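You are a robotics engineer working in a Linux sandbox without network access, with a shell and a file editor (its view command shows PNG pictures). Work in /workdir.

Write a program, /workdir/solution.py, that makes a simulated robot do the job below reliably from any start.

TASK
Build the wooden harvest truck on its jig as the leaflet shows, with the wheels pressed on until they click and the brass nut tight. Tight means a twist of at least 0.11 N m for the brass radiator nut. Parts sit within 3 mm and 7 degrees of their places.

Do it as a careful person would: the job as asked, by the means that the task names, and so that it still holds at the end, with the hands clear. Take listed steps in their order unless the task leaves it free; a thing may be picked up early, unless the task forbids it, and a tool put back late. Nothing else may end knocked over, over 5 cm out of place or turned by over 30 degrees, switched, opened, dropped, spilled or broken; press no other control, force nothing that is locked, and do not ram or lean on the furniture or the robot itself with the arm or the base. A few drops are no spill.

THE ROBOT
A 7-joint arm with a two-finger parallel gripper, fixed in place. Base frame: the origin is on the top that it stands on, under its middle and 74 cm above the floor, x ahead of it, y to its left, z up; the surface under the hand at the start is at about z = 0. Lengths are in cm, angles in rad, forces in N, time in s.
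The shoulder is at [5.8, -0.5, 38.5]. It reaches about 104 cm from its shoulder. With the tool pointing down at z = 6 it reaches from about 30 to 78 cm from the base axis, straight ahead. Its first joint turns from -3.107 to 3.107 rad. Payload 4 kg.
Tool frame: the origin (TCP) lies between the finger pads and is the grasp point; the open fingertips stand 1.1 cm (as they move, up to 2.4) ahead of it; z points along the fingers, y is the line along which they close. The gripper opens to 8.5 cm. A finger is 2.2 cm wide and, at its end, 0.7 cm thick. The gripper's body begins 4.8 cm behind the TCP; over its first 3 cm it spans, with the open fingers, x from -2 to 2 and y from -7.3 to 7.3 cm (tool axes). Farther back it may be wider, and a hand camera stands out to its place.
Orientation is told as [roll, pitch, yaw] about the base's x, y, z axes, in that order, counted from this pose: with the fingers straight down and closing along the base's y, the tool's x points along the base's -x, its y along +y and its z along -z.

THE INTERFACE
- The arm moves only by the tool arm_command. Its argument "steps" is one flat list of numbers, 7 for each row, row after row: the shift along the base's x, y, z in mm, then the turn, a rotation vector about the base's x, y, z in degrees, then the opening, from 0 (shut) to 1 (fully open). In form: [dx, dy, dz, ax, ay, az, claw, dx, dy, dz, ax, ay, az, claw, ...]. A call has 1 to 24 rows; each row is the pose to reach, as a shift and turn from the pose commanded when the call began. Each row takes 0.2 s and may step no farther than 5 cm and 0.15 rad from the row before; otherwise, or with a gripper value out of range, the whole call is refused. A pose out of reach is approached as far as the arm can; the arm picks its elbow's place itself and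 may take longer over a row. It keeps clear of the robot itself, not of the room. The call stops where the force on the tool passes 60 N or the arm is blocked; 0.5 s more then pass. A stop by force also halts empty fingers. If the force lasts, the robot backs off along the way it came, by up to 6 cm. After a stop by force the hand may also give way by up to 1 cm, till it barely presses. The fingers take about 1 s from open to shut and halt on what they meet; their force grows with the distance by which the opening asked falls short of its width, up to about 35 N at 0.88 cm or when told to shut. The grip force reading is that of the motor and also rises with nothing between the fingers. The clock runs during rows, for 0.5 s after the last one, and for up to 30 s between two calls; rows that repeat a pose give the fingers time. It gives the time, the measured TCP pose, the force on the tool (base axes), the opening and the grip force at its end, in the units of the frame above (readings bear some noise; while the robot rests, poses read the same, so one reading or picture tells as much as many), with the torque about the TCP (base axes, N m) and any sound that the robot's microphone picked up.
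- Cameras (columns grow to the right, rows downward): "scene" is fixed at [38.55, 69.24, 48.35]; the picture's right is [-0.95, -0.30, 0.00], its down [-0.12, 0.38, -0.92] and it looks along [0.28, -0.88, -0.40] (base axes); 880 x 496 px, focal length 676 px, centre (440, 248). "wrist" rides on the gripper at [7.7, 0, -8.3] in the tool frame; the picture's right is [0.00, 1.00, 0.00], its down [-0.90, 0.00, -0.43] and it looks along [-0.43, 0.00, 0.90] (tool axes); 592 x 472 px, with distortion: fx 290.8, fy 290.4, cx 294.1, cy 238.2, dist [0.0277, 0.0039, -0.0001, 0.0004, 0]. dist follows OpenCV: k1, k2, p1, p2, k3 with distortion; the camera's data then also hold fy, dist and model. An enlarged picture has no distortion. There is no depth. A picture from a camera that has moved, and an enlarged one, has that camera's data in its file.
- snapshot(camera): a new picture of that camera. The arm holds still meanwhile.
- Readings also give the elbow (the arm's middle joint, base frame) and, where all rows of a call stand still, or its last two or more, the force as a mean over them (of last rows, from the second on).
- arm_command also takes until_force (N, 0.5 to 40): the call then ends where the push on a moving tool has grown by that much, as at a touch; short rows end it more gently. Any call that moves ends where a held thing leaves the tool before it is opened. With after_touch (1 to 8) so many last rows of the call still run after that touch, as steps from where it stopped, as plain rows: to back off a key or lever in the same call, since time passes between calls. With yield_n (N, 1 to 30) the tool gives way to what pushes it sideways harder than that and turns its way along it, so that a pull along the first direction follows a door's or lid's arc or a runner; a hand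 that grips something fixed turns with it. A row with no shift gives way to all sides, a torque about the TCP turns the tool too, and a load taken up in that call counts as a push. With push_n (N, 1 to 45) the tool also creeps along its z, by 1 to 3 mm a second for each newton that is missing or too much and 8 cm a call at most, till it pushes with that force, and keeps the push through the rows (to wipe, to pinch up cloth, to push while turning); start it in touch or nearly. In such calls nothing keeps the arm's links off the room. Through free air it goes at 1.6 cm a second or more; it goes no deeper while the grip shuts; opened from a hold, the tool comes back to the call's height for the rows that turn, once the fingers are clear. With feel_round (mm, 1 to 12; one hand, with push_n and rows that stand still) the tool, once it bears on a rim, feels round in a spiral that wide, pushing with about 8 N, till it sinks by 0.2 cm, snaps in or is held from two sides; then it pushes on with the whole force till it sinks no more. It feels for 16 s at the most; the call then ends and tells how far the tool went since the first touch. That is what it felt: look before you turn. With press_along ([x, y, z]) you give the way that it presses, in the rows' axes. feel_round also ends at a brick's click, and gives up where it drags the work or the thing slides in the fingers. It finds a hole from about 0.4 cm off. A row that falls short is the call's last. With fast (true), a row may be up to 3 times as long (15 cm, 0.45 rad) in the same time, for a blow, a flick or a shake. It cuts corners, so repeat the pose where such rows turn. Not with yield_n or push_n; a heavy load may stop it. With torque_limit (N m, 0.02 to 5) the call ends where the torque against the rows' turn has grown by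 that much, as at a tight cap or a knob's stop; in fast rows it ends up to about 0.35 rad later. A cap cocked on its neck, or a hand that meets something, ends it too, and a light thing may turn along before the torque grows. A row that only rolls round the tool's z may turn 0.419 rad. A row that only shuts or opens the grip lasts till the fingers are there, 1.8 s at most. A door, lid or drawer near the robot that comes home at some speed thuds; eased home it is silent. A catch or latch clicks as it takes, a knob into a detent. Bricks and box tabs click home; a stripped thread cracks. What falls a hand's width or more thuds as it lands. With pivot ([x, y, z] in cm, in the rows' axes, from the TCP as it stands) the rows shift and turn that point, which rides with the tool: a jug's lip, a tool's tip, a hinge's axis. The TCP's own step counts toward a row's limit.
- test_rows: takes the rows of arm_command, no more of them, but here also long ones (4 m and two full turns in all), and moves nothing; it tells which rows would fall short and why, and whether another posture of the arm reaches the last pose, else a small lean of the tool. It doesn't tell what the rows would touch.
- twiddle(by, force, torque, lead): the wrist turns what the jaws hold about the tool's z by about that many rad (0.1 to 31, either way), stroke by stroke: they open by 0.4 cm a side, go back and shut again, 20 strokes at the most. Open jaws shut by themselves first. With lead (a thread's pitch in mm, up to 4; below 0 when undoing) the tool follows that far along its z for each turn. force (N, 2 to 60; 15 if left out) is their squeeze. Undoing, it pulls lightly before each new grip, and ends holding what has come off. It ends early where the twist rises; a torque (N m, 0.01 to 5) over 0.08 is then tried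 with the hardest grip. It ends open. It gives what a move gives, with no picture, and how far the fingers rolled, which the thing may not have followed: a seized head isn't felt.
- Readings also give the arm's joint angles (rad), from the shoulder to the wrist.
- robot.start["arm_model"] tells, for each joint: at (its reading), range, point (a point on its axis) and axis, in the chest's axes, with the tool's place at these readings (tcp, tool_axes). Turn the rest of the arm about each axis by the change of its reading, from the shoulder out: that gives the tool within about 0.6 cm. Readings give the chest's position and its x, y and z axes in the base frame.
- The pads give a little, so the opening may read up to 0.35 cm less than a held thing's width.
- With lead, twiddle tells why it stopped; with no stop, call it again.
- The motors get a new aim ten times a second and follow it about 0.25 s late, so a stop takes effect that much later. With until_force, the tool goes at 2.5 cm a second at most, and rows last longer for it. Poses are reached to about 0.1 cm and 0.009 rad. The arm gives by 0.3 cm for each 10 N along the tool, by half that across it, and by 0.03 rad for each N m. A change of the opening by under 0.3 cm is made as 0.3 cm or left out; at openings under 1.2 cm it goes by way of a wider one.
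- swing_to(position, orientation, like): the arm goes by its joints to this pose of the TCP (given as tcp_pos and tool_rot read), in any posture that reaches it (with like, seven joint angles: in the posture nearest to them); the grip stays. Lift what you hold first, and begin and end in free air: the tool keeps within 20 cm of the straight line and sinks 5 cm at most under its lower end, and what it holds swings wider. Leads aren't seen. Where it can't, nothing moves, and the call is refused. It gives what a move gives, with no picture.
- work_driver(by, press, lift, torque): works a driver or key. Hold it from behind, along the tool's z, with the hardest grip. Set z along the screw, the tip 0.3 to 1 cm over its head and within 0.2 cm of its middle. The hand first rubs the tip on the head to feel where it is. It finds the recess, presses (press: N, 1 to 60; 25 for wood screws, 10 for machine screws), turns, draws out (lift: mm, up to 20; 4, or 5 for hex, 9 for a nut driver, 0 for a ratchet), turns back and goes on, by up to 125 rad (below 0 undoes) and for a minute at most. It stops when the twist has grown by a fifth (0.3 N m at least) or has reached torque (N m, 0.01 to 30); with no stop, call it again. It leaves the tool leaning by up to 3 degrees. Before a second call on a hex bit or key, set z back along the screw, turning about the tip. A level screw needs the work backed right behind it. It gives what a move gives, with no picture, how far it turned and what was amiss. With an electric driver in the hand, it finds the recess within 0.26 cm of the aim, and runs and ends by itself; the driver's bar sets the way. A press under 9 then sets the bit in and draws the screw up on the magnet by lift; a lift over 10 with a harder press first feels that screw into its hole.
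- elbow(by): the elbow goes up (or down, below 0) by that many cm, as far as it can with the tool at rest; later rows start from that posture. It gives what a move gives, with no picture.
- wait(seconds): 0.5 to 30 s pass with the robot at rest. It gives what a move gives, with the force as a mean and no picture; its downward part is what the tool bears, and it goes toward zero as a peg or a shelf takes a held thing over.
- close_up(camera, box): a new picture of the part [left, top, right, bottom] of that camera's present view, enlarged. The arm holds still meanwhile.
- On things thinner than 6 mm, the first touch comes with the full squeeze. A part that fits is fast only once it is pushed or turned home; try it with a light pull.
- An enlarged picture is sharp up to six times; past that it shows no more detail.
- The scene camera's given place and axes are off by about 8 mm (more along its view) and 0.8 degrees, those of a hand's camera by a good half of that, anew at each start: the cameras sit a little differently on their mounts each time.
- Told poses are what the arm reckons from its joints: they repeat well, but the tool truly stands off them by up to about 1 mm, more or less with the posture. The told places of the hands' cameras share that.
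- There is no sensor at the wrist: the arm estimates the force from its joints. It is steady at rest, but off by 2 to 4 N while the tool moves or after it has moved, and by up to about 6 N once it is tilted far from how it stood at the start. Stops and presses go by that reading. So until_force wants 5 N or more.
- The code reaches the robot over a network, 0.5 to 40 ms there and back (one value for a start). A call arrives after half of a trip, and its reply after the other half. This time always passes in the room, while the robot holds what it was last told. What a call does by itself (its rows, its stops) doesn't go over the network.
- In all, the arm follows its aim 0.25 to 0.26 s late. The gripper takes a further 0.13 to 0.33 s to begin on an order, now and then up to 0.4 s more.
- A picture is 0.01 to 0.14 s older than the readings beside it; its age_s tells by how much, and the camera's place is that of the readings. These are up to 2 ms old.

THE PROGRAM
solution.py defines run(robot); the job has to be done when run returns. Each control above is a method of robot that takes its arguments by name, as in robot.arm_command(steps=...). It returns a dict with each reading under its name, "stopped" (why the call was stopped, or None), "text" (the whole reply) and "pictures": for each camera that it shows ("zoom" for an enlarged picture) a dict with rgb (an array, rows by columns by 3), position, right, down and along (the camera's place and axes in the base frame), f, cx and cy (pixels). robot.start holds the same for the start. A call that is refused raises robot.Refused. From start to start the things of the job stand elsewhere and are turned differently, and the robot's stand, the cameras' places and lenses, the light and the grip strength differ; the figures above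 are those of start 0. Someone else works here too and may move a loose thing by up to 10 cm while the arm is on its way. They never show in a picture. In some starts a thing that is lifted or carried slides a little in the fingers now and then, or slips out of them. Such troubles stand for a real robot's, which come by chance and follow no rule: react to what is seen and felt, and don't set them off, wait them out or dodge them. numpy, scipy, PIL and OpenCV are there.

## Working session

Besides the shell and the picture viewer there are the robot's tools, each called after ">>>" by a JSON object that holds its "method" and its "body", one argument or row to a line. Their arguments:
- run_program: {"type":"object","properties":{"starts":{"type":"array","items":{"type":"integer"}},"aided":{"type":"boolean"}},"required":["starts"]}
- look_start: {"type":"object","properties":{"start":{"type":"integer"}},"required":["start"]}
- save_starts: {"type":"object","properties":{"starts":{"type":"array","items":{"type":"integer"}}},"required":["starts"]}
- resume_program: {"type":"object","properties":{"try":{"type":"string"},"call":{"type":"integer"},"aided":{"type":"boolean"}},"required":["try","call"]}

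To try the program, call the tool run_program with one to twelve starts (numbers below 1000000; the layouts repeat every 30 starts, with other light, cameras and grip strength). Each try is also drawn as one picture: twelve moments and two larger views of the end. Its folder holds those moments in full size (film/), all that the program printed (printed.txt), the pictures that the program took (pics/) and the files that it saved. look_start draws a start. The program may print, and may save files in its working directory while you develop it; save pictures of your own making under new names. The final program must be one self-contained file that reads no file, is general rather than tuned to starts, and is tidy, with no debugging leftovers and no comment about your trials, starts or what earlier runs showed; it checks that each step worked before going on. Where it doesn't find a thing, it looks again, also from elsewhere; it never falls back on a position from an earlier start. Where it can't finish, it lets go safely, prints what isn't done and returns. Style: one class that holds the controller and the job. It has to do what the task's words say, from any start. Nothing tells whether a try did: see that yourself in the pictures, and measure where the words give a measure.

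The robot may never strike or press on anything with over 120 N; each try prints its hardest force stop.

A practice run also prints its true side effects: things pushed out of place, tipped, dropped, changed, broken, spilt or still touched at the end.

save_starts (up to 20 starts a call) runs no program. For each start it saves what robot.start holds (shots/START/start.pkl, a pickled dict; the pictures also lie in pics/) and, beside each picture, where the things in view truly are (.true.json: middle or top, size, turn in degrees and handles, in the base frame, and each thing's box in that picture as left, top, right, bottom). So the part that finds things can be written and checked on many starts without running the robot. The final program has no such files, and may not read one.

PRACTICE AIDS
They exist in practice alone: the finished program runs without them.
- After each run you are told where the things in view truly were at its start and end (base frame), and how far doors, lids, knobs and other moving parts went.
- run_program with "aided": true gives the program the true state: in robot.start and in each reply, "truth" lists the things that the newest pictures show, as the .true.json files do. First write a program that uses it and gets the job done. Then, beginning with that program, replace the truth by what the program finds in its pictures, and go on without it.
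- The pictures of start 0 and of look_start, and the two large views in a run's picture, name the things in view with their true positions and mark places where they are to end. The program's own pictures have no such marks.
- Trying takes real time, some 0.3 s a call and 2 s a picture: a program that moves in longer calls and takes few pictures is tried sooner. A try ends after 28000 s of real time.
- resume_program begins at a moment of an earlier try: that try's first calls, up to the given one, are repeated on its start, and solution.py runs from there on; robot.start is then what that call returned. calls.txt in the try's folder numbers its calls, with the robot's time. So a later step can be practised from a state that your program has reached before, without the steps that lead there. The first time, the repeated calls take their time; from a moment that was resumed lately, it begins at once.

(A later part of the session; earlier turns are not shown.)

```bash
cd /workdir; cat dev/src/10_head.py dev/src/20_parts.py
```

```text
"""Builds the wooden harvest truck on its jig, in the order of the leaflet.

Lengths are in cm and poses are 4 x 4 matrices. Parts are located by fitting their outlines to
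pictures of the hand camera, which is first calibrated on the holes in the chassis.
"""
from contextlib import suppress
from heapq import heappop, heappush
from itertools import product
from types import SimpleNamespace

import cv2
import numpy as np
from scipy.ndimage import gaussian_filter
from scipy.optimize import least_squares
from scipy.spatial.transform import Rotation

inv, norm, pi = np.linalg.inv, np.linalg.norm, np.pi


# Geometry.

def frame(at=(0, 0, 0), turn=(0, 0, 0)):
    """The pose with this origin and this rotation vector."""
    pose = np.eye(4)
    pose[:3, :3] = Rotation.from_rotvec(turn).as_matrix()
    pose[:3, 3] = at
    return pose


def about(axis, angle):
    """The turn about one of the axes, or a stack of them for an array of angles."""
    pose = np.tile(np.eye(4), np.shape(angle) + (1, 1))
    a, b = (axis + 1) % 3, (axis + 2) % 3
    pose[..., a, a] = pose[..., b, b] = np.cos(angle)
    pose[..., b, a], pose[..., a, b] = np.sin(angle), -np.sin(angle)
    return pose


def shifted(pose, shift):
    """The pose moved by a shift along the outer axes; either may be a stack."""
    offset = np.zeros(np.shape(shift)[:-1] + (4, 4))
    offset[..., :3, 3] = shift
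    return pose + offset


def flat(x=0.0, y=0.0, z=0.0, yaw=0.0):
    """An upright pose."""
    return shifted(about(2, yaw), (x, y, z))


def apply(pose, points):
    """The points, given in the frame of a pose (or of each pose of a stack), in the outer frame."""
    origin = pose[..., None, :3, 3] if pose.ndim > 2 else pose[:3, 3]
    return np.asarray(points, float) @ np.swapaxes(pose[..., :3, :3], -1, -2) + origin


def turn_between(a, b):
    """The rotation vector, in the outer axes, that turns pose a into pose b."""
    return Rotation.from_matrix(b[:3, :3] @ a[:3, :3].T).as_rotvec()


def heading(pose):
    return np.arctan2(pose[1, 0], pose[0, 0])


def wrapped(angle):
    return (angle + pi) % (2 * pi) - pi


def rounded(corners, radius):
    """Points whose hull is that of the corners, grown by the radius."""
    around, up = np.meshgrid(np.arange(16) * pi / 8, np.linspace(-pi / 2, pi / 2, 9))
    ball = np.stack([np.cos(around) * np.cos(up), np.sin(around) * np.cos(up), np.sin(up)], -1)
    points = np.asarray(corners, float)[:, None] + radius * ball.reshape(-1, 3)
    return np.unique(points.reshape(-1, 3).round(6), axis=0)


def block(low, high, radius=0.0):
    """Points of a box, with rounded edges if a radius is given."""
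    corners = np.array(list(product(*zip(np.add(low, radius), np.subtract(high, radius)))))
    return rounded(corners, radius) if radius else corners


def turned(profile, at=(0, 0, 0), axis=2, count=40):
    """Points of a turned piece, from (radius, height) pairs along one of the axes."""
    angle = np.arange(count) * 2 * pi / count
    rings = [np.c_[r * np.cos(angle), r * np.sin(angle), np.full(count, h)] for r, h in profile]
    return np.roll(np.concatenate(rings), axis - 2, axis=1) + at


def box(low, high):
    """A solid box, as its pose and half sizes."""
    return flat(*np.add(low, high) / 2), np.subtract(high, low) / 2


def drum(radius, half_length, at, axis=2):
    """A solid cylinder along y or z, as its pose, radius and half length."""
    return flat(*at) @ about(0, (2 - axis) * pi / 2), np.array([radius, half_length])


def placed(pose, solids):
    return [(pose @ place, half) for place, half in solids]


def clearance(centres, radii, solids):
    """The least gap between the solids and each set of balls in a stack, up to 3 cm."""
    gap = np.full(len(centres), 3.0)
    low, high = (centres - radii[:, None]).min(1), (centres + radii[:, None]).max(1)
    for pose, half in solids:
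        reach = np.abs(pose[:3, :3]) @ half[[0, -2, -1]] + 3
        near = ((low < pose[:3, 3] + reach) & (high > pose[:3, 3] - reach)).all(1)
        local = np.abs((centres[near] - pose[:3, 3]) @ pose[:3, :3])
        if len(half) == 2:
            local = np.stack([np.hypot(local[..., 0], local[..., 1]), local[..., 2]], -1)
        out = local - half
        distance = norm(np.maximum(out, 0), axis=-1) + np.minimum(out.max(-1), 0)
        gap[near] = np.minimum(gap[near], (distance - radii).min(-1))
    return gap


def hand_gap(poses, balls, solids):
    """The least gap between the solids and the balls (x, y, z, radius) that ride on each pose of a stack."""
    return clearance(apply(poses, balls[:, :3]), balls[:, 3], solids)


def hidden(eye, points, solids):
    """Which of the points lie behind one of the solids, seen from the eye."""
    covered = np.zeros(len(points), bool)
    for pose, half in solids:
        origin = (eye - pose[:3, 3]) @ pose[:3, :3]
        ways = (points - eye) @ pose[:3, :3] + 1e-9
        a, b = (half[[0, -2, -1]] - origin) / ways, (-half[[0, -2, -1]] - origin) / ways
        enter, leave = np.minimum(a, b).max(1).clip(0), np.maximum(a, b).min(1).clip(None, 1)
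        inside = enter < leave
        if len(half) == 2:
            nearest = np.clip(-ways[:, :2] @ origin[:2] / (ways[:, :2] ** 2).sum(1), enter, leave)
            inside &= norm(origin[:2] + nearest[:, None] * ways[:, :2], axis=1) < half[0]
        covered |= inside
    return covered


def grown(solids, by):
    return [(pose, half + by) for pose, half in solids]


# The robot.

UP = np.array([0.0, 0.0, 1.0])
TOOL_DOWN = np.diag([-1.0, 1.0, -1.0, 1.0])
FULL_OPENING, SPARE, RELEASE = 8.5, 1.1, 0.55
SHOULDER = np.array([6.0, 0.0, 38.5])
UPPER_ARM, FOREARM, HAND = 42.08, 31.43, 30.95
SHOULDER_OFFSET, ELBOW_OFFSET = -1.17, 1.28
JOINT_LOW = np.array([-3.05, -2.2, -3.05, 0.2, -3.05, -2.04, -3.05])
JOINT_HIGH = np.array([3.05, 2.2, 3.05, 2.53, 3.05, 2.04, 3.05])
CAMERA_TILT = 0.445
CAMERA = flat(7.7, 0, -8.3) @ about(1, -CAMERA_TILT) @ about(2, pi / 2)
SWIVELS = np.array([0, 0.3, -0.3, 0.6, -0.6, 1.0, -1.0, -1.35])
MAST = [drum(2.8, 36, (-5, 17.5, 46)), box((-8, 12, 79), (4, 26, 92))]
STAND = MAST + [box((-10.5, -13.5, 6.5), (12.7, 21.5, 10.5)), drum(10, 3.5, (0, 0, 3.5)),
                drum(4.5, 1, (-5, 17.5, 11)), drum(6.5, 17, (6, 0, 27))]


def fingertip(width):
    """How far the fingertips stand ahead of the TCP at this opening."""
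    return np.sqrt(5.75 ** 2 - (width / 2 - 0.55) ** 2) - 3.3


def hand_balls(width):
    """Balls (x, y, z, radius) that fill the hand at this opening, in the tool frame."""
    tip, inner = fingertip(width), width / 2
    pad = [(x, inner + y, tip - z, 0.1) for x, y, z in product((-1, 0, 1), (0.1, 0.65), (0.1, 0.9, 1.8, 2.7, 3.65))]
    back = [(x, inner + 0.95, tip - z, 0.5) for x, z in product((-0.4, 0.4), (1.1, 2.0, 3.0))]
    swing = np.array([inner - 0.55, tip + 3.3])
    links = [(x, 1.32 + share * swing[0], -7.7 + share * swing[1], 0.65)
             for x, share in product((-1.35, 0, 1.35), (0.4, 0.7, 1.0))]
    outer = [(0, inner + 1.7, tip - 4.2, 1.1), (0, inner + 2, tip - 6.2, 1.3), (0, 5.3, -7.5, 2)]
    finger = np.array(pad + back + links + outer)
    palm = [(x, y, -6, 1.2) for x, y in product((-1, 1), (-1.2, 1.2))]
    body = [(0, 0, -10.5, 4.3), (0, 0, -15, 5.1), (0, 0, -20, 5.1), (0, 0, -25, 5.3), (0, 0, -HAND, 6.5),
            (-4.8, -1, -8.9, 2), (-4.8, 1, -8.9, 2), (-4.8, 0, -11.5, 2.4), (8.3, 0, -9.8, 2.9),
            (6.3, -3, -15.5, 3), (6.3, 0, -15.5, 3), (6.3, 3, -15.5, 3)]
    return np.concatenate([finger, finger * [1, -1, 1, 1], palm, body])


def hand_solids(width):
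    """What of the hand may block its camera's view at this opening, in the tool frame."""
    tip, inner = fingertip(width), width / 2
    link = flat(0, 1.32, -7.7) @ about(0, -np.arctan2(inner - 0.55, tip + 3.3))
    finger = [box((-1.2, inner - 0.04, tip - 3.9), (1.2, inner + 0.9, tip + 0.1)),
              box((-1.4, inner + 0.5, tip - 5), (1.4, inner + 1.7, tip - 0.2))]
    finger += placed(link, [box((-2.05, -0.55, 0), (2.05, 4, 6.4))])
    return finger + placed(about(2, pi), finger) + [box((-2.2, -3, -9), (2.2, 3, -4.5))]


def arm_frames(joints):
    """The poses of the elbow and of the tool for a stack of joint angles."""
    q = np.moveaxis(joints, -1, 0)
    upper = flat(*SHOULDER) @ about(2, q[0]) @ about(1, q[1]) @ flat(y=SHOULDER_OFFSET) @ about(2, -q[2])
    elbow = upper @ flat(0, ELBOW_OFFSET, UPPER_ARM) @ about(1, q[3])
    wrist = elbow @ flat(z=FOREARM) @ about(2, -q[4]) @ about(1, q[5]) @ about(2, -q[6])
    return elbow, wrist @ flat(z=HAND, yaw=pi)


def arm_joints(poses, swivel):
    """Joint angles for a stack of tool poses with the third joint given; NaN where out of reach."""
    x, y, z = np.moveaxis(poses[..., :3, 3] - HAND * poses[..., :3, 2] - SHOULDER, -1, 0)
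    cos, sin = np.cos(swivel), np.sin(swivel)
    a, b = 2 * UPPER_ARM * FOREARM, -2 * SHOULDER_OFFSET * FOREARM * sin
    c = (x * x + y * y + z * z - UPPER_ARM ** 2 - FOREARM ** 2 - SHOULDER_OFFSET ** 2 - ELBOW_OFFSET ** 2
         - 2 * SHOULDER_OFFSET * ELBOW_OFFSET * cos)
    with np.errstate(invalid='ignore'):
        bend = np.arctan2(b, a) + np.arccos(c / np.hypot(a, b))
        ahead = cos * FOREARM * np.sin(bend) + sin * ELBOW_OFFSET
        aside = cos * ELBOW_OFFSET - sin * FOREARM * np.sin(bend) + SHOULDER_OFFSET
        out = np.sqrt(x * x + y * y - aside * aside)
    turn = np.arctan2(y, x) - np.arctan2(aside, out)
    lean = np.arctan2(out, z) - np.arctan2(ahead, UPPER_ARM + FOREARM * np.cos(bend))
    forearm = about(2, turn) @ about(1, lean) @ about(2, -swivel) @ about(1, bend)
    wrist = np.swapaxes(forearm, -1, -2) @ poses @ about(2, pi)
    side = np.where(wrist[..., 0, 2] < -0.7 * np.abs(wrist[..., 1, 2]), -1, 1)
    return np.stack([turn, lean, np.broadcast_to(swivel, turn.shape), bend,
                     -np.arctan2(side * wrist[..., 1, 2], side * wrist[..., 0, 2]),
                     side * np.arccos(np.clip(wrist[..., 2, 2], -1, 1)),
                     -np.arctan2(side * wrist[..., 2, 1], -side * wrist[..., 2, 0])], -1)


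def mast_gap(joints):
    """The gap between the arm's links and the mast of the stand, for each posture of a stack."""
    elbow = arm_frames(joints)[0]
    upper = np.linspace(SHOULDER, elbow[:, :3, 3], 9, axis=1)[:, 3:]
    links = np.concatenate([upper, apply(elbow, np.outer(np.linspace(0, FOREARM, 7), UP))], 1)
    return clearance(links, np.full(13, 4.7), MAST)


def strain(joints):
    """How awkward each posture of a stack is; infinite where the arm cannot take it."""
    room = np.minimum(joints - JOINT_LOW, JOINT_HIGH - joints)
    cost = np.abs(joints[..., 2]) + 4 * (np.maximum(0.35 - room, 0) ** 2).sum(-1) / 0.35
    cost += 3 * np.maximum(0.3 - np.abs(joints[..., 5]), 0)
    cost = np.where((room > 0.04).all(-1), cost, np.inf)
    near = np.isfinite(cost) & ((joints[..., 0] > 0.7) | (joints[..., 1] < 0.2))
    gap = mast_gap(joints[near])
    cost[near] += np.where(gap > 0.5, 0.3 * (3 - gap), np.inf)
    return cost


# The work. An outline is a set of points with, for a flat mark, the way that it faces. A colour is
# the range of log(red / green), log(blue / green) and log(brightness), less those of the table.

TINTS = np.float32([[1, 0, 1 / 3], [-1, -1, 1 / 3], [0, 1, 1 / 3]])
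TILTS = np.radians(np.arange(-64, 65, 8))
ONCE, TWICE, ROUND = about(2, [0]), about(2, [0, pi]), about(2, np.arange(24) * pi / 12)
CUBE = np.array([frame(turn=turn) for turn in Rotation.create_group('O').as_rotvec()])
BOTH, ACROSS = (0, pi), (pi / 2, -pi / 2)
MAKESHIFT, TABLE_SLACK = 4.0, 0.35


def body(points):
    return np.asarray(points, float), None


def mark(corners, facing):
    corners = np.asarray(corners, float)
    return np.concatenate(np.linspace(corners, np.roll(corners, 1, 0), 12)), np.asarray(facing, float)


def top(half_x, half_y, z, x=0.0):
    return mark([(x + a * half_x, b * half_y, z) for a, b in ((1, 1), (1, -1), (-1, -1), (-1, 1))], UP)


def ring(radius, at, axis=2, side=1):
    return turned([(radius, 0)], at, axis), side * np.eye(3)[axis]


def holes(*places):
    return [ring(0.34, (x, 0, 0), side=-1) for x in places]


def pegs(spacing):
    return [body(turned([(0.3, -0.05), (0.3, -0.86), (0.16, -1.1)], (x, 0, 0), count=16)) for x in (spacing, -spacing)]


def peg_solids(spacing):
    return [drum(0.3, 0.55, (x, 0, -0.55)) for x in (spacing, -spacing)]


def grips(width, low, lead, spots=(0,), yaws=(0,), cost=0.0):
    """Grips from above, as (tool pose in the frame of a part, width, cost), that reach down to the height low.

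    The fingers close along y, turned by each of the yaws; they bear on the spots across that line,
    about lead behind their tips, and are tilted about it in every way.
    """
    return [(about(2, yaw) @ flat(spot - lead * np.sin(tilt), 0, low + 1.1 * abs(np.sin(tilt))) @ about(1, tilt)
             @ TOOL_DOWN @ flat(z=-fingertip(width)), width, cost + 0.3 * abs(spot) + abs(tilt))
            for yaw, spot, tilt in product(yaws, spots, TILTS)]


def makeshift_grips(hull, skin, axes, yaws):
    """Grips from every side that close along the y of these axes, for a part that has fallen over."""
    hull, skin = apply(inv(axes), hull), apply(inv(axes), skin)
    low, high = hull.min(0), hull.max(0)
    faces = [hull[np.abs(hull[:, 1] - end[1]) < 0.011] for end in (low, high)]
    first, last = np.max([face.min(0) for face in faces], 0), np.min([face.max(0) for face in faces], 0)
    face = np.array(list(product(np.linspace(first[0], last[0], 15), [0], np.linspace(first[2], last[2], 15))))
    width, found = high[1] - low[1], []
    for tilt in np.arange(24) * pi / 12 if width < FULL_OPENING - 0.4 else ():
        hand = flat(*(low + high) / 2) @ about(1, tilt)
        x, _, z = apply(inv(hand), face).T
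        floors = [(hand[axis, :3] * side, apply(inv(hand), skin)) for axis, side in product((0, 2), (1, -1))]
        for aside in np.linspace(x.min() - 0.7, x.max() + 0.7, 9)[1:-1] if np.ptp(x) > 3 else np.linspace(x.min() - 0.8, x.max() + 0.8, 7):
            near = z[np.abs(x - aside) < 0.9].min()
            depths = [near + bite for bite in (0.5, 1.0, 1.8)]
            depths += [((points @ down).max() - 0.12 - aside * down[0] - 1.1 * abs(down[0])) / down[2] for down, points in floors if down[2] > 0.4]
            for depth in depths:
                bite = np.minimum(1.1 - np.abs(x - aside), depth - z)
                if bite.max() > 0.2 and depth - near < 3.5:
                    lever = np.hypot(x[bite > 0].mean(), z[bite > 0].mean())
                    cost = MAKESHIFT + 4 * max(0.7 - bite.max(), 0) + 0.4 * lever
                    found += [(axes @ hand @ flat(aside, 0, depth - fingertip(width), yaw), width, cost) for yaw in yaws]
    return found


def kind(name, colours, outlines, solids, symmetries=ONCE, entry=(0, 0, 0), slack=0.0, holds=()):
    """A kind of thing; its first outline is its main body.

    Entry leads from its place on the truck to where it is just clear of its pins; from slack above
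    that place it slides home by itself. Spin is the axis of a round thing, and the rests are the
    ways in which it can lie on the table.
    """
    spin = np.sign(turn_between(*symmetries[:2]).round(3)) * (len(symmetries) > 2) if len(symmetries) > 1 else np.zeros(3)
    hull, whole = outlines[0][0], np.concatenate([points for points, _ in outlines])
    skin = whole[np.unique((whole @ rounded([(0, 0, 0)], 1).T).argmax(0))]
    middle, rests = (hull.min(0) + hull.max(0)) / 2, []
    for turn in (np.eye(4), *about(0, [pi / 2, -pi / 2]), *about(1, [pi / 2, -pi / 2]), about(0, pi)):
        if all((symmetries[:, :3, :3] @ turn[2, :3] @ rest[2, :3]).max() < 0.9 for rest in rests):
            rests.append(shifted(turn, -apply(turn, skin).min(0) * UP - apply(turn, middle) * [1, 1, 0]))
    holds = sum(holds, [])
    for axes in (about(2, pi / 2), np.eye(4), about(0, pi / 2))[:1 if spin.any() else 3] if holds else ():
        holds += makeshift_grips(hull, skin, axes, BOTH if len(symmetries) == 1 or axes[2, 1] > 0.5 else [0])
    return SimpleNamespace(
        name=name, colours=np.reshape(colours, (-1, 3, 2)), outlines=outlines, patches=outlines[:1], solids=solids,
        skin=skin, middle=middle, size=np.ptp(hull, axis=0), symmetries=symmetries, spin=spin, rests=rests,
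        entry=np.array(entry, float), slack=slack, grips=[np.array(column) for column in zip(*holds)])


def assembly(base, members):
    """A kind of thing together with the parts, given as (kind, place), that stand on it."""
    outlines = [(apply(place, points), facing if facing is None else place[:3, :3] @ facing)
                for member, place in members for points, facing in member.outlines]
    solids = [solid for member, place in members for solid in placed(place, member.solids)]
    return SimpleNamespace(**{**vars(base), 'outlines': base.outlines + outlines, 'solids': base.solids + solids})


TEAL = [(-0.9, -0.3), (-0.1, 0.4), (-2.2, 0.4)]
DARK = [(-0.2, 0.08), (-0.1, 0.3), (-2.6, -0.7)]
PALE = [(-0.12, 0.0), (0.055, 0.25), (-0.3, 0.6)]
CREAM = [(-0.08, -0.025), (0.045, 0.15), (0.17, 0.6)]
SHADED_CREAM = [(0.04, 0.1), (-0.17, -0.08), (-0.8, -0.35)]
ORANGE_RED = [(0.42, 1.1), (-1.1, -0.2), (-1.6, 0.1)]

WHEEL = kind(
    'wheel', DARK + TEAL + CREAM,
    [body(turned([(2.25, -0.8), (2.5, -0.55), (2.5, 0.55), (2.25, 0.8)], axis=1))]
    + [ring(radius, (0, 0.8 * side, 0), 1, side) for radius, side in product((1.9, 1.42, 0.5), (1, -1))],
    [drum(2.5, 0.55, (0, 0, 0), axis=1), drum(2.25, 0.8, (0, 0, 0), axis=1)],
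    np.concatenate([turn @ about(1, np.arange(36) * pi / 18) for turn in TWICE]), (0, 1.5, 0), 0,
    [grips(5.0, -1.75, 1.75, (0.4, -0.4), ACROSS[:1]), grips(5.0, -0.9, 0.9, (0.4, -0.4), ACROSS[:1], cost=1.5)])
CAB = kind(
    'cab', TEAL,
    [body(rounded([(x, y, z) for y in (-2.58, 2.58) for x, z in
                   ((-2.48, 0.3), (2.48, 0.3), (2.48, 6.28), (-1.5, 6.28), (-2.48, 3.7))], 0.32)),
     mark([(2.81, -1.6, 4.4), (2.81, 1.6, 4.4), (2.81, 1.6, 5.75), (2.81, -1.6, 5.75)], (1, 0, 0)),
     mark([(-2.72, -2.3, 4.1), (-2.72, 2.3, 4.1), (-1.93, 2.3, 6.1), (-1.93, -2.3, 6.1)], (-0.93, 0, 0.37))]
    + [mark([(x, 2.91 * side, z) for x, z in ((-2.08, 3.9), (-1.27, 5.9), (1.91, 5.9), (1.91, 3.9))], (0, side, 0))
       for side in (1, -1)] + holes(1.2, -1.2),
    [box((-2.8, -2.9, 0), (2.8, 2.9, 4.2)), box((-1.9, -2.9, 3), (2.8, 2.9, 6.6))], ONCE, (0, 0, 1.3), 0.5,
    [grips(5.8, 3.5, 1.2, (0, 1.2, -1.2), BOTH), grips(5.6, 1.2, 1.0, (1.6, -1.6), ACROSS, cost=1)])
GRILLE = kind(
    'grille', [(-0.15, 0.0), (0.08, 0.3), (-1.0, 0.3)],
    [body(block((-2.8, -0.4, 0), (2.8, 0.4, 3.2), 0.22)),
     mark([(x, 0.43, z) for x, z in ((-1.3, 0.35), (1.3, 0.35), (1.3, 2.77), (-1.3, 2.77))], (0, 1, 0))] + pegs(1.4)
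    + [body(turned([(0.57, 0.4), (0.5, 0.52), (0.3, 0.63)], (x, 0, 2.1), axis=1)) for x in (2.05, -2.05)],
    [box((-2.8, -0.4, 0), (2.8, 0.4, 3.2))] + peg_solids(1.4), ONCE, (0, 0, 1.1), 0.5,
    [grips(0.8, 0.8, 1.0, (0, 1.5, -1.5), BOTH), grips(5.6, 0.6, 1.0, (0,), ACROSS, cost=1)])
HOOD = kind(
    'hood', TEAL, [body(block((-3.2, -2.4, 0), (3.2, 2.4, 3.4), 0.72)), ring(0.34, (-1.2, 0, 3.4))] + holes(-1.2, 1.6),
    [(flat(z=1.7), np.array([2.9, 2.1, 1.4]) + bulge) for bulge in 0.3 * np.eye(3)], ONCE, (0, 0, 4.2), 0.6,
    [grips(4.8, 0.5, 1.0, (0, 1.3, -1.3), BOTH), grips(4.8, 1.2, 0.7, (0, 1.3, -1.3), BOTH, cost=0.6),
     grips(6.4, 0.8, 0.9, (0,), ACROSS, cost=0.8)])
NUT = kind(
    'nut', [(0.0, 0.35), (-1.7, -0.5), (-1.6, 0.2)],
    [body(turned([(1.036, 0), (1.036, 1.09), (0.8, 1.57)])), ring(0.8, (0, 0, 1.57))] + holes(0),
    [drum(1.04, 0.55, (0, 0, 0.55)), drum(0.8, 0.8, (0, 0, 0.8))], ROUND, (0, 0, 0.8), 0,
    [grips(2.08, 0.14, 0.4)])
BALE = kind(
    'bale', [(0.0, 0.14), (-0.65, -0.25), (-0.55, 0.3)],
    [body(block((-4, -1.9, 0), (4, 1.9, 1.6), 0.32)), ring(0.35, (2, 0, 1.6)), ring(0.35, (-2, 0, 1.6))],
    [box((-4, -1.9, 0), (4, 1.9, 1.6))], TWICE, (0, 0, 2.9), 0.6,
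    [grips(3.8, 0.14, 0.6, (0, 2.3, -2.3)), grips(8.0, 0.14, 0.6, (0,), ACROSS[:1], cost=2)])
SIDE = kind(
    'side', [(0.16, 0.42), (-0.55, -0.15), (-1.6, -0.2)],
    [body(block((-4.2, -0.19, 0), (4.2, 0.19, 2.8), 0.08)), top(4.18, 0.17, 2.77)]
    + [body(block((x - 0.35, -0.35, 0), (x + 0.35, 0.35, 2.8), 0.08)) for x in (-2.9, 0, 2.9)] + pegs(2.9),
    [box((-4.2, -0.19, 0), (4.2, 0.19, 2.8))] + [box((x - 0.35, -0.35, 0), (x + 0.35, 0.35, 2.8)) for x in (-2.9, 0, 2.9)]
    + peg_solids(2.9), TWICE, (0, 0, 1.1), 0.55, [grips(0.7, 1.25, 0.7, (0, 2.9, -2.9))])
TAILGATE = kind(
    'tailgate', CREAM + SHADED_CREAM + ORANGE_RED,
    [body(block((-2.8, -0.35, 0), (2.8, 0.35, 2.6), 0.16)), top(2.78, 0.33, 2.52)] + pegs(1.2),
    [box((-2.8, -0.35, 0), (2.8, 0.35, 2.6))] + peg_solids(1.2), TWICE, (0, 0, 1.1), 0.55,
    [grips(0.7, 1.25, 0.6, (0, 1.5, -1.5)), grips(5.6, 0.5, 0.9, (0,), ACROSS[:1], cost=0.6)])
ORANGE, WHITE = (
    kind(name, colour,
         [body(turned([(1.75 * (1 - abs(z) ** 3.33) ** 0.3, 1.525 * (1 + z)) for z in np.sin(np.linspace(-1.5, 1.5, 19))])),
          body(turned([(0.49, 3.02), (0.22, 3.9)])), ring(0.22, (0, 0, 3.9))] + holes(0),
         [drum(1.75, 0.9, (0, 0, 1.52)), drum(1.2, 1.52, (0, 0, 1.52)), drum(0.25, 0.45, (0, 0, 3.45))], ROUND, (0, 0, 1.3), 0.7,
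         [grips(3.55, 0.7, 0.8), grips(3.55, 1.2, 0.4, cost=1.5)])
    for name, colour in (('orange pumpkin', ORANGE_RED), ('white pumpkin', PALE)))

# The frame of the chassis lies in the middle of its deck, with x toward the tailgate.
DECK_HEIGHT, THREAD = 4.2, 0.6
PINS = [(-8.3, 4.2), (-5.5, 1.3), (-2.1, 1.3), (0.3, 1.3), (4.4, 2.9), (8.4, 2.9)]
AXLES = [(x, side) for side in (1, -1) for x in (-7.3, 6.9)]
CHASSIS = kind(
    'chassis', [(0.05, 0.2), (-0.12, 0.06), (-1.0, -0.3)],
    [top(11.7, 3, 0)]
    + [ring(0.29, (x, side * y, 0)) for x, y in ((-10.9, 1.4), (3.5, 2.45), (9.3, 2.45), (11.15, 1.2)) for side in (1, -1)]
    + [body(turned([(0.3, 0), (0.3, height - 0.24), (0.17, height)], (x, 0, 0), count=16)) for x, height in PINS],
    [box((-11.7, -3, -4.2), (11.7, 3, 0)), box((-2.2, -3.9, -4.2), (2.2, 3.9, -0.3)),
     box((-12.7, -1.6, -4.2), (12.7, 1.6, -0.3)), box((-15, -1.6, -4.2), (15, 1.6, -3.4))]
    + [drum(0.3, height / 2, (x, 0, height / 2)) for x, height in PINS]
    + [drum(0.3, 0.9, (x, 3.9 * side, -0.7), axis=1) for x, side in AXLES])
TABLE, WALL = box((-200, -200, -10), (200, 200, -DECK_HEIGHT)), box((-200, 44, -10), (200, 60, 200))
KEEP_CLEAR = [box((-13, -7, -4), (13, 7, 5)), box((-200, -60, -10), (200, -22, 10))]
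LEAFLET = kind(
    'leaflet', PALE, [mark([(-21, -9.65, 0.2), (21, -9.65, 0.2), (21, 3.7, 26.5), (-21, 3.7, 26.5)], (0, -0.89, 0.45))],
    [box((-21, -9.65, 0), (21, 9.65, 0.3)), (flat(0, -2.9, 13.3) @ about(0, -0.47), np.array([21, 0.2, 14.9]))])

# The racks, and where the parts stand in them.
WHEEL_SLOTS = [(WHEEL, flat(0, y, 3.3)) for y in (-6, -2, 2, 6)]
PANEL_SLOTS = [(part, flat(0, y, 1.8)) for part, y in ((GRILLE, 5.7), (TAILGATE, 1.9), (SIDE, -1.9), (SIDE, -5.7))]
WHEEL_RACK = kind('wheel rack', DARK, [top(3.2, 8.2, 1.3)], [box((-3.2, -8.2, 0), (3.2, 8.2, 1.3))], TWICE)
WHEEL_RACK.patches = [body(apply(slot, WHEEL.outlines[0][0])) for _, slot in WHEEL_SLOTS]
PANEL_RACK = kind('panel rack', [(0.06, 0.42), (-0.55, -0.07), (-1.6, 0.2)], [top(5.6, 7.5, 1.8)],
                  [box((-5.6, -7.5, 0), (5.6, 7.5, 1.8))])

# The leaflet's steps: each part, and its place in the frame of the chassis.
STEPS = [(WHEEL, flat(x, 4.1 * side, -0.7, 0 if side > 0 else pi)) for x, side in AXLES] + [
    (CAB, flat(-0.9)), (GRILLE, flat(-10.9, yaw=pi / 2)), (HOOD, flat(-7.1)), (NUT, flat(-8.3, 0, 3.4)),
    (BALE, flat(6.4)), (SIDE, flat(6.4, 2.45)), (SIDE, flat(6.4, -2.45)), (TAILGATE, flat(11.15, yaw=pi / 2)),
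    (ORANGE, flat(4.4, 0, 1.6)), (WHITE, flat(8.4, 0, 1.6))]

# How far a fit may be expected to move a pose: along x, y and z, then about them.
ON_TABLE = np.array([1, 1, 0.03, 0.003, 0.003, 0.5])
GRIPPED = np.array([0.04, 0.1, 0.04, 0.006, 0.015, 0.01])
SLID = np.array([0.03, 0.1, 0.3, 0.006, 0.015, 0.01])
LEVEL = np.array([1, 1, 0.5, 0.01, 0.01, 0.1])
NEARLY = np.array([0.1, 0.1, 0.1, 0.003, 0.003, 0.01])
SEATED = np.array([0.04, 0.04, 0.2, 0.03, 0.03, 0.05])
FREE = np.array([1, 1, 1, 0.4, 0.4, 0.4])
```

```bash
cd /workdir; cat dev/src/30_arm.py dev/src/40_vision.py
```

```text
class Setback(Exception):
    """A step did not work out as planned."""


class Impasse(Exception):
    """The job cannot be finished."""


class Part(SimpleNamespace):
    """A thing on the table: its kind, its pose and, once it is fitted, its place on the truck.

    A wheel that has clicked and a nut that is tight are fast.
    """

    __eq__ = object.__eq__
    place, lost, fast = None, False, False


class TruckBuilder:
    """Controls the robot and does the job."""

    def __init__(self, robot):
        self.robot = robot
        self.now = robot.start
        self.aimed = self.tool()
        self.claw = 1.0
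        self.mount_error = np.eye(4)
        self.chassis = None
        self.table_tint = np.zeros(3)
        self.screens = list(STAND)
        self.parts = []
        self.failed = []
        self.held = self.width = self.gripped = self.in_hand = self.leant = None

    # Moving the arm.

    def call(self, control, **arguments):
        try:
            self.now = getattr(self.robot, control)(**arguments)
        except self.robot.Refused as refusal:
            raise Setback(str(refusal))
        return self.now['stopped']

    def tool(self):
        pose = flat(*self.now['tcp_pos'])
        pose[:3, :3] = Rotation.from_euler('xyz', self.now['tool_rot']).as_matrix()
        return pose @ TOOL_DOWN

    def opening(self):
        return min(self.now['opening'], FULL_OPENING)

    def feel(self, pose, step=2.0, **options):
        """Moves the tool straight toward a pose, by rows of about this step; tells what stopped it."""
        start = self.aimed
        by, turn = pose[:3, 3] - start[:3, 3], turn_between(start, pose)
        count = int(np.clip(np.ceil(max(norm(by) / step, norm(turn) / 0.1)), 1, 24))
        rows = [[*10 * by * share, *np.degrees(turn) * share, self.claw] for share in np.arange(1, count + 1) / count]
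        stopped = self.call('arm_command', steps=np.ravel(rows).tolist(), **options)
        self.aimed = pose
        if stopped and "row's line" in stopped:
            self.aimed = shifted(pose, by * (self.tool() - pose)[:3, 3].dot(by) / by.dot(by))
        elif stopped or norm((self.tool() - pose)[:3, 3]) > 0.6:
            self.aimed = self.tool()
            stopped = stopped or 'the arm falls short'
        return stopped

    def move(self, pose, step=2.0, **options):
        """Moves the tool straight to a pose, through free air."""
        stopped = self.feel(pose, step, **options)
        if stopped:
            raise Setback(stopped)

    def open(self, width):
        self.claw = float(np.clip(width / FULL_OPENING, 0, 1))
        self.feel(self.aimed)

    def obstacles(self, but=(), table=True):
        """The solids of everything whose place is known."""
        fixed = [] if self.chassis is None else placed(self.chassis, [WALL] + [TABLE] * table + CHASSIS.solids)
        return fixed + self.screens + [solid for part in self.parts if part not in (self.held, *but) and not part.lost
                                       for solid in placed(part.pose, part.kind.solids)]

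    def load(self):
        """Balls that fill the hand and what it holds, in the tool frame."""
        balls = hand_balls(self.opening())
        if self.held:
            balls = np.r_[balls, np.c_[apply(self.in_hand, self.held.kind.skin), np.zeros(len(self.held.kind.skin))]]
        return balls

    def room(self, joints):
        """The gap between the room and the arm with its load, for each posture of a stack."""
        elbow, tool = arm_frames(joints)
        balls = self.load()
        centres = np.concatenate([apply(tool, balls[:, :3]), apply(elbow, np.outer([0, 10, 20], UP))], 1)
        return np.minimum(clearance(centres, np.r_[balls[:, 3], 5, 5, 5], self.obstacles()), mast_gap(joints) + 1)

    def posture(self, pose):
        """The easiest joint angles for a pose."""
        options = arm_joints(pose[None], SWIVELS)
        cost = strain(options) + 0.05 * np.abs(options - self.now['joint angles']).sum(1)
        cost[np.isfinite(cost)] += 5 * np.maximum(1 - self.room(options[np.isfinite(cost)]), 0)
        if np.isinf(cost.min()):
            raise Setback('a pose is out of reach')
        return options[cost.argmin()]

    def way_is_clear(self, start, end):
        """Whether the joints can go straight from one posture to another."""
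        ends = arm_frames(np.array([start, end]))[1][:, :3, 3]
        count = int(norm(ends[1] - ends[0]) / 1.5 + np.abs(end - start).max() / 0.1) + 3
        joints = np.linspace(start, end, count)
        path = arm_frames(joints)[1][:, :3, 3]
        if norm(path - np.linspace(*ends, count), axis=1).max() > 14 or path[:, 2].min() < ends[:, 2].min() - 3:
            return False
        gap = self.room(joints)
        leeway = [gap[k] - 0.15 + 0.2 * norm(path - path[k], axis=1) for k in (0, -1)]
        return (gap >= np.minimum(2.0, np.minimum(*leeway))).all()

    def route(self, start, end):
        """The shortest clear chain of postures from start to end, by way of raised ones."""
        stops = []
        for joints in (start, end):
            pose = arm_frames(joints)[1]
            raised = [shifted(pose, way * far) for way in (UP, -pose[:3, 2]) for far in (4, 9, 18, 30)]
            stops += list(arm_joints(np.array(raised), joints[2]))
        for share, height in product((0.25, 0.5, 0.75), (10, 18, 36)):
            between = arm_frames(start + share * (end - start))[1]
            between[2, 3] = height
            stops.append(arm_joints(between, 0.0))
            if self.chassis is not None:
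                between[:2, 3] = (between[:2, 3] + self.chassis[:2, 3]) / 2
                stops.append(arm_joints(between, 0.0))
        stops = np.array(stops)[np.isfinite(strain(np.array(stops)))]
        stops = np.r_[[start, end], stops[self.room(stops) >= 2.0]]
        places = arm_frames(stops)[1][:, :3, 3]
        queue, reached = [(0.0, [0])], set()
        while queue:
            length, chain = heappop(queue)
            last = chain[-1]
            if last in reached or (last and not self.way_is_clear(stops[chain[-2]], stops[last])):
                continue
            if last == 1:
                return stops[chain[1:]]
            reached.add(last)
            legs = 10 + norm(places - places[last], axis=1) + 6 * np.abs(stops - stops[last]).max(1)
            for stop in set(range(len(stops))) - reached:
                heappush(queue, (length + legs[stop], chain + [stop]))
        raise Setback('there is no clear way')

    def travel(self, pose):
        """Takes the tool to a pose in free air, round everything that is known."""
        route = self.route(np.array(self.now['joint angles']), self.posture(pose))
        for stop, joints in zip([*arm_frames(route[:-1])[1], pose], route):
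            self.swing(stop, joints)
        self.call('wait', seconds=0.5)

    def swing(self, pose, joints):
        """Goes by the joints to a pose and posture; a way that is refused is taken in halves, and at last by rows."""
        start = np.array(self.now['joint angles'])
        angles = Rotation.from_matrix((pose @ TOOL_DOWN)[:3, :3]).as_euler('xyz')
        try:
            stopped = self.call('swing_to', position=pose[:3, 3].tolist(), orientation=angles.tolist(), like=joints.tolist())
        except Setback:
            if np.abs(joints - start).max() < 0.15:
                return self.move(pose, until_force=10)
            self.swing(arm_frames((start + joints) / 2)[1], (start + joints) / 2)
            return self.swing(pose, joints)
        self.aimed = self.tool() if stopped else pose
        if stopped:
            raise Setback(stopped)

    def above(self, pose):
        """The lowest pose over this one at which the hand and its load are in free air."""
        poses = shifted(pose, np.outer(np.arange(1.5, 12, 0.75), UP))
        poses = poses[np.isfinite(strain(arm_joints(poses[:, None], SWIVELS)).min(1))]
        if not len(poses):
            raise Setback('a pose is out of reach')
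        return poses[np.minimum(hand_gap(poses, self.load(), self.obstacles()), 2.3).argmax()]

    # Seeing.

    def view_of(self, picture):
        axes = Rotation.from_matrix(np.transpose([picture[way] for way in ('right', 'down', 'along')]))
        told = frame(self.now['tcp_pos'], axes.as_rotvec()) @ flat(*-inv(CAMERA)[:3, 3])
        image = cv2.GaussianBlur(picture['rgb'].astype(np.float32) + 8, (0, 0), 0.8)
        return SimpleNamespace(told=told, pose=told @ self.mount_error, focal=picture['f'], image=image, tints=np.log(image) @ TINTS,
                               centre=np.array([picture['cx'], picture['cy']]) - 0.5,
                               hand=placed(self.tool(), hand_solids(self.opening())))

    def look(self, at=None, span=0.0):
        """A picture of the hand camera: its whole view, or enlarged to this span round a point."""
        lens = self.robot.start['pictures']['wrist']
        size = np.array(lens['rgb'].shape[1::-1])
        middle = half = size / 2
        if at is not None:
            x, y, z = apply(inv(self.tool() @ CAMERA), at)
            half = half * np.clip(lens['f'] * span / max(z, 1) / size[1], 1 / 6, 1)
            middle = np.clip(np.add([lens['cx'], lens['cy']], lens['f'] * np.array([x, y]) / max(z, 1)), half, size - half)
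        edges = np.r_[middle - half, middle + half].astype(int).tolist()
        return self.view_of(self.robot.close_up(camera='wrist', box=edges)['pictures']['zoom'])

    @staticmethod
    def project(view, points):
        """The pixels of points, and the number of pixels to a cm there."""
        local = (points - view.pose[:3, 3]) @ view.pose[:3, :3]
        scale = view.focal / np.maximum(local[..., 2:], 0.1)
        return view.centre + scale * local[..., :2], scale

    @staticmethod
    def sample(image, pixels):
        """The values of an image at rows of pixels; zero outside it."""
        pixels = pixels.astype(np.float32)
        return cv2.remap(image, pixels[..., 0], pixels[..., 1], cv2.INTER_LINEAR)

    def in_sight(self, view, points, solids):
        pixels = self.project(view, points)[0]
        seen = ((pixels > 3) & (pixels < np.array(view.tints.shape[1::-1]) - 4)).all(1)
        seen[seen] = ~hidden(view.pose[:3, 3], points[seen], view.hand + solids)
        return seen

    def trace(self, view, outlines, pose, spacing):
        """Points along the outlines of a thing as it is seen, and their outward normals in the picture."""
        found, normals = [np.zeros((0, 3))], [np.zeros((0, 2))]
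        for points, facing in outlines:
            points = apply(pose, points)
            points = points[(points - view.pose[:3, 3]) @ view.pose[:3, 2] > 2]
            sight = view.pose[:3, 3] - points.sum(0) / max(len(points), 1)
            if len(points) < 4 or (facing is not None and pose[:3, :3] @ facing @ sight < 0.15 * norm(sight)):
                continue
            pixels = self.project(view, points)[0]
            first = cv2.convexHull(pixels.astype(np.float32), returnPoints=False)[:, 0]
            second = np.roll(first, -1)
            sides = pixels[second] - pixels[first]
            lengths = norm(sides, axis=1) + 1e-9
            count = max(int(lengths.sum() / spacing), 14)
            along = (np.arange(count) + 0.5) / count * lengths.sum()
            k = np.searchsorted(np.cumsum(lengths), along)
            back = (np.cumsum(lengths)[k] - along) / lengths[k]
            found.append(points[second[k]] + (points[first[k]] - points[second[k]]) * back[:, None])
            normals.append(sides[k, ::-1] * [1, -1] / lengths[k, None])
        return np.concatenate(found), np.concatenate(normals)

    def match(self, view, thing, pose, reach, solids):
        """Finds the edges within reach of a thing's outlines.

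        Gives the points of the thing that have one, the planes through the camera in which they are
        seen (as normals in the camera's frame), their votes, and the number of points in sight. An
        edge that runs in a rare direction has a larger vote.
        """
        points, normals = self.trace(view, thing.outlines, pose, 5)
        seen = self.in_sight(view, points, solids + placed(pose, grown(thing.solids, -0.14)))
        points, normals = points[seen], normals[seen]
        if len(points) < 3:
            return SimpleNamespace(points=points[:0], planes=points[:0], votes=np.zeros(0), count=0)
        pixels, scale = self.project(view, points)
        span = max(reach * np.median(scale), 1.5)
        steps = np.arange(-np.ceil(span) - 1, np.ceil(span) + 1.1, 0.5)
        across = pixels[:, None] + steps[:, None] * normals[:, None]
        strips = np.array([self.sample(view.image, across + aside * normals[:, None, ::-1] * [1, -1]) for aside in (-2, 0, 2)])
        left, centre, right = strips / np.maximum(strips.mean((0, 2), keepdims=True), 8) @ TINTS * [0.5, 0.5, 0.33]
        profile = left + centre + right
        slope = norm(profile[:, 2:] - profile[:, :-2], axis=2)
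        noise = 0.012 + 1.3 * np.convolve(norm(left - right, axis=2).mean(1), np.full(3, 1 / 3), 'same')
        before, peak, after = slope[:, :-2], slope[:, 1:-1], slope[:, 2:]
        worth = np.sqrt(peak) * np.exp(-0.5 * (steps[2:-2] / span) ** 2) * ((peak >= before) & (peak > after) & (peak > noise[:, None]))
        row, k = np.arange(len(points)), worth.argmax(1)
        bend = np.minimum(before - 2 * peak + after, -1e-6)[row, k]
        offset = steps[2:-2][k] + 0.25 * (before - after)[row, k] / bend
        planes = np.c_[normals, -((normals * (pixels - view.centre)).sum(1) + offset) / view.focal]
        good = worth[row, k] > 0
        votes = (2 + ((normals @ normals.T) ** 8).sum(1)) ** -0.7
        return SimpleNamespace(points=apply(inv(pose), points[good]), votes=votes[good] / votes.mean(), count=len(points),
                               planes=(planes / norm(planes, axis=1, keepdims=True))[good])

    def fit(self, views, thing, pose, leeway, reach=0.4, axes=np.eye(4), solids=()):
        """Fits a thing's pose to the edges in pictures; gives it and the share of the outline that agrees.

        The leeway, along and about the given axes, tells how firmly the first guess is held.
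        """
        pivot = shifted(axes, apply(pose, thing.middle) - axes[:3, 3])
        local, step, quality = inv(pivot) @ pose, np.zeros(6), 0.0
        grain = max(0.012, 0.25 / min(self.project(view, pivot[:3, 3])[1][0] for view in views))
        for reach in np.geomspace(reach, min(reach, 0.06), 4):
            matches = [self.match(view, thing, pose, reach, list(solids)) for view in views]
            points = np.concatenate([found.points for found in matches])
            if len(points) < 10:
                return pose, 0.0
            normals = np.concatenate([found.planes @ view.pose[:3, :3].T for view, found in zip(views, matches)])
            eyes = np.repeat([view.pose[:3, 3] for view in views], [len(found.points) for found in matches], 0)
            for _ in range(5):
                miss = ((apply(pose, points) - eyes) * normals).sum(1)
                ways = normals @ pivot[:3, :3]
                slopes = np.c_[ways, np.cross(apply(local, points), ways)]
                weights = 60 / max(len(miss), 60) / (grain ** 2 + (reach / 4) ** 2 + miss ** 2 * 2)
                step -= np.linalg.solve((slopes.T * weights) @ slopes + np.diag(leeway ** -2.0),
                                        (slopes.T * weights) @ miss + step / leeway ** 2)
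                pose = pivot @ frame(step[:3], step[3:]) @ local
            votes = np.concatenate([found.votes for found in matches])
            quality = votes[np.abs(miss) < 0.04 + 2 * grain].sum() / max(sum(found.count for found in matches), 24)
        twist = turn_between(pivot @ local, pose) @ pose[:3, :3] * thing.spin
        return pose @ frame(turn=-twist), quality
```

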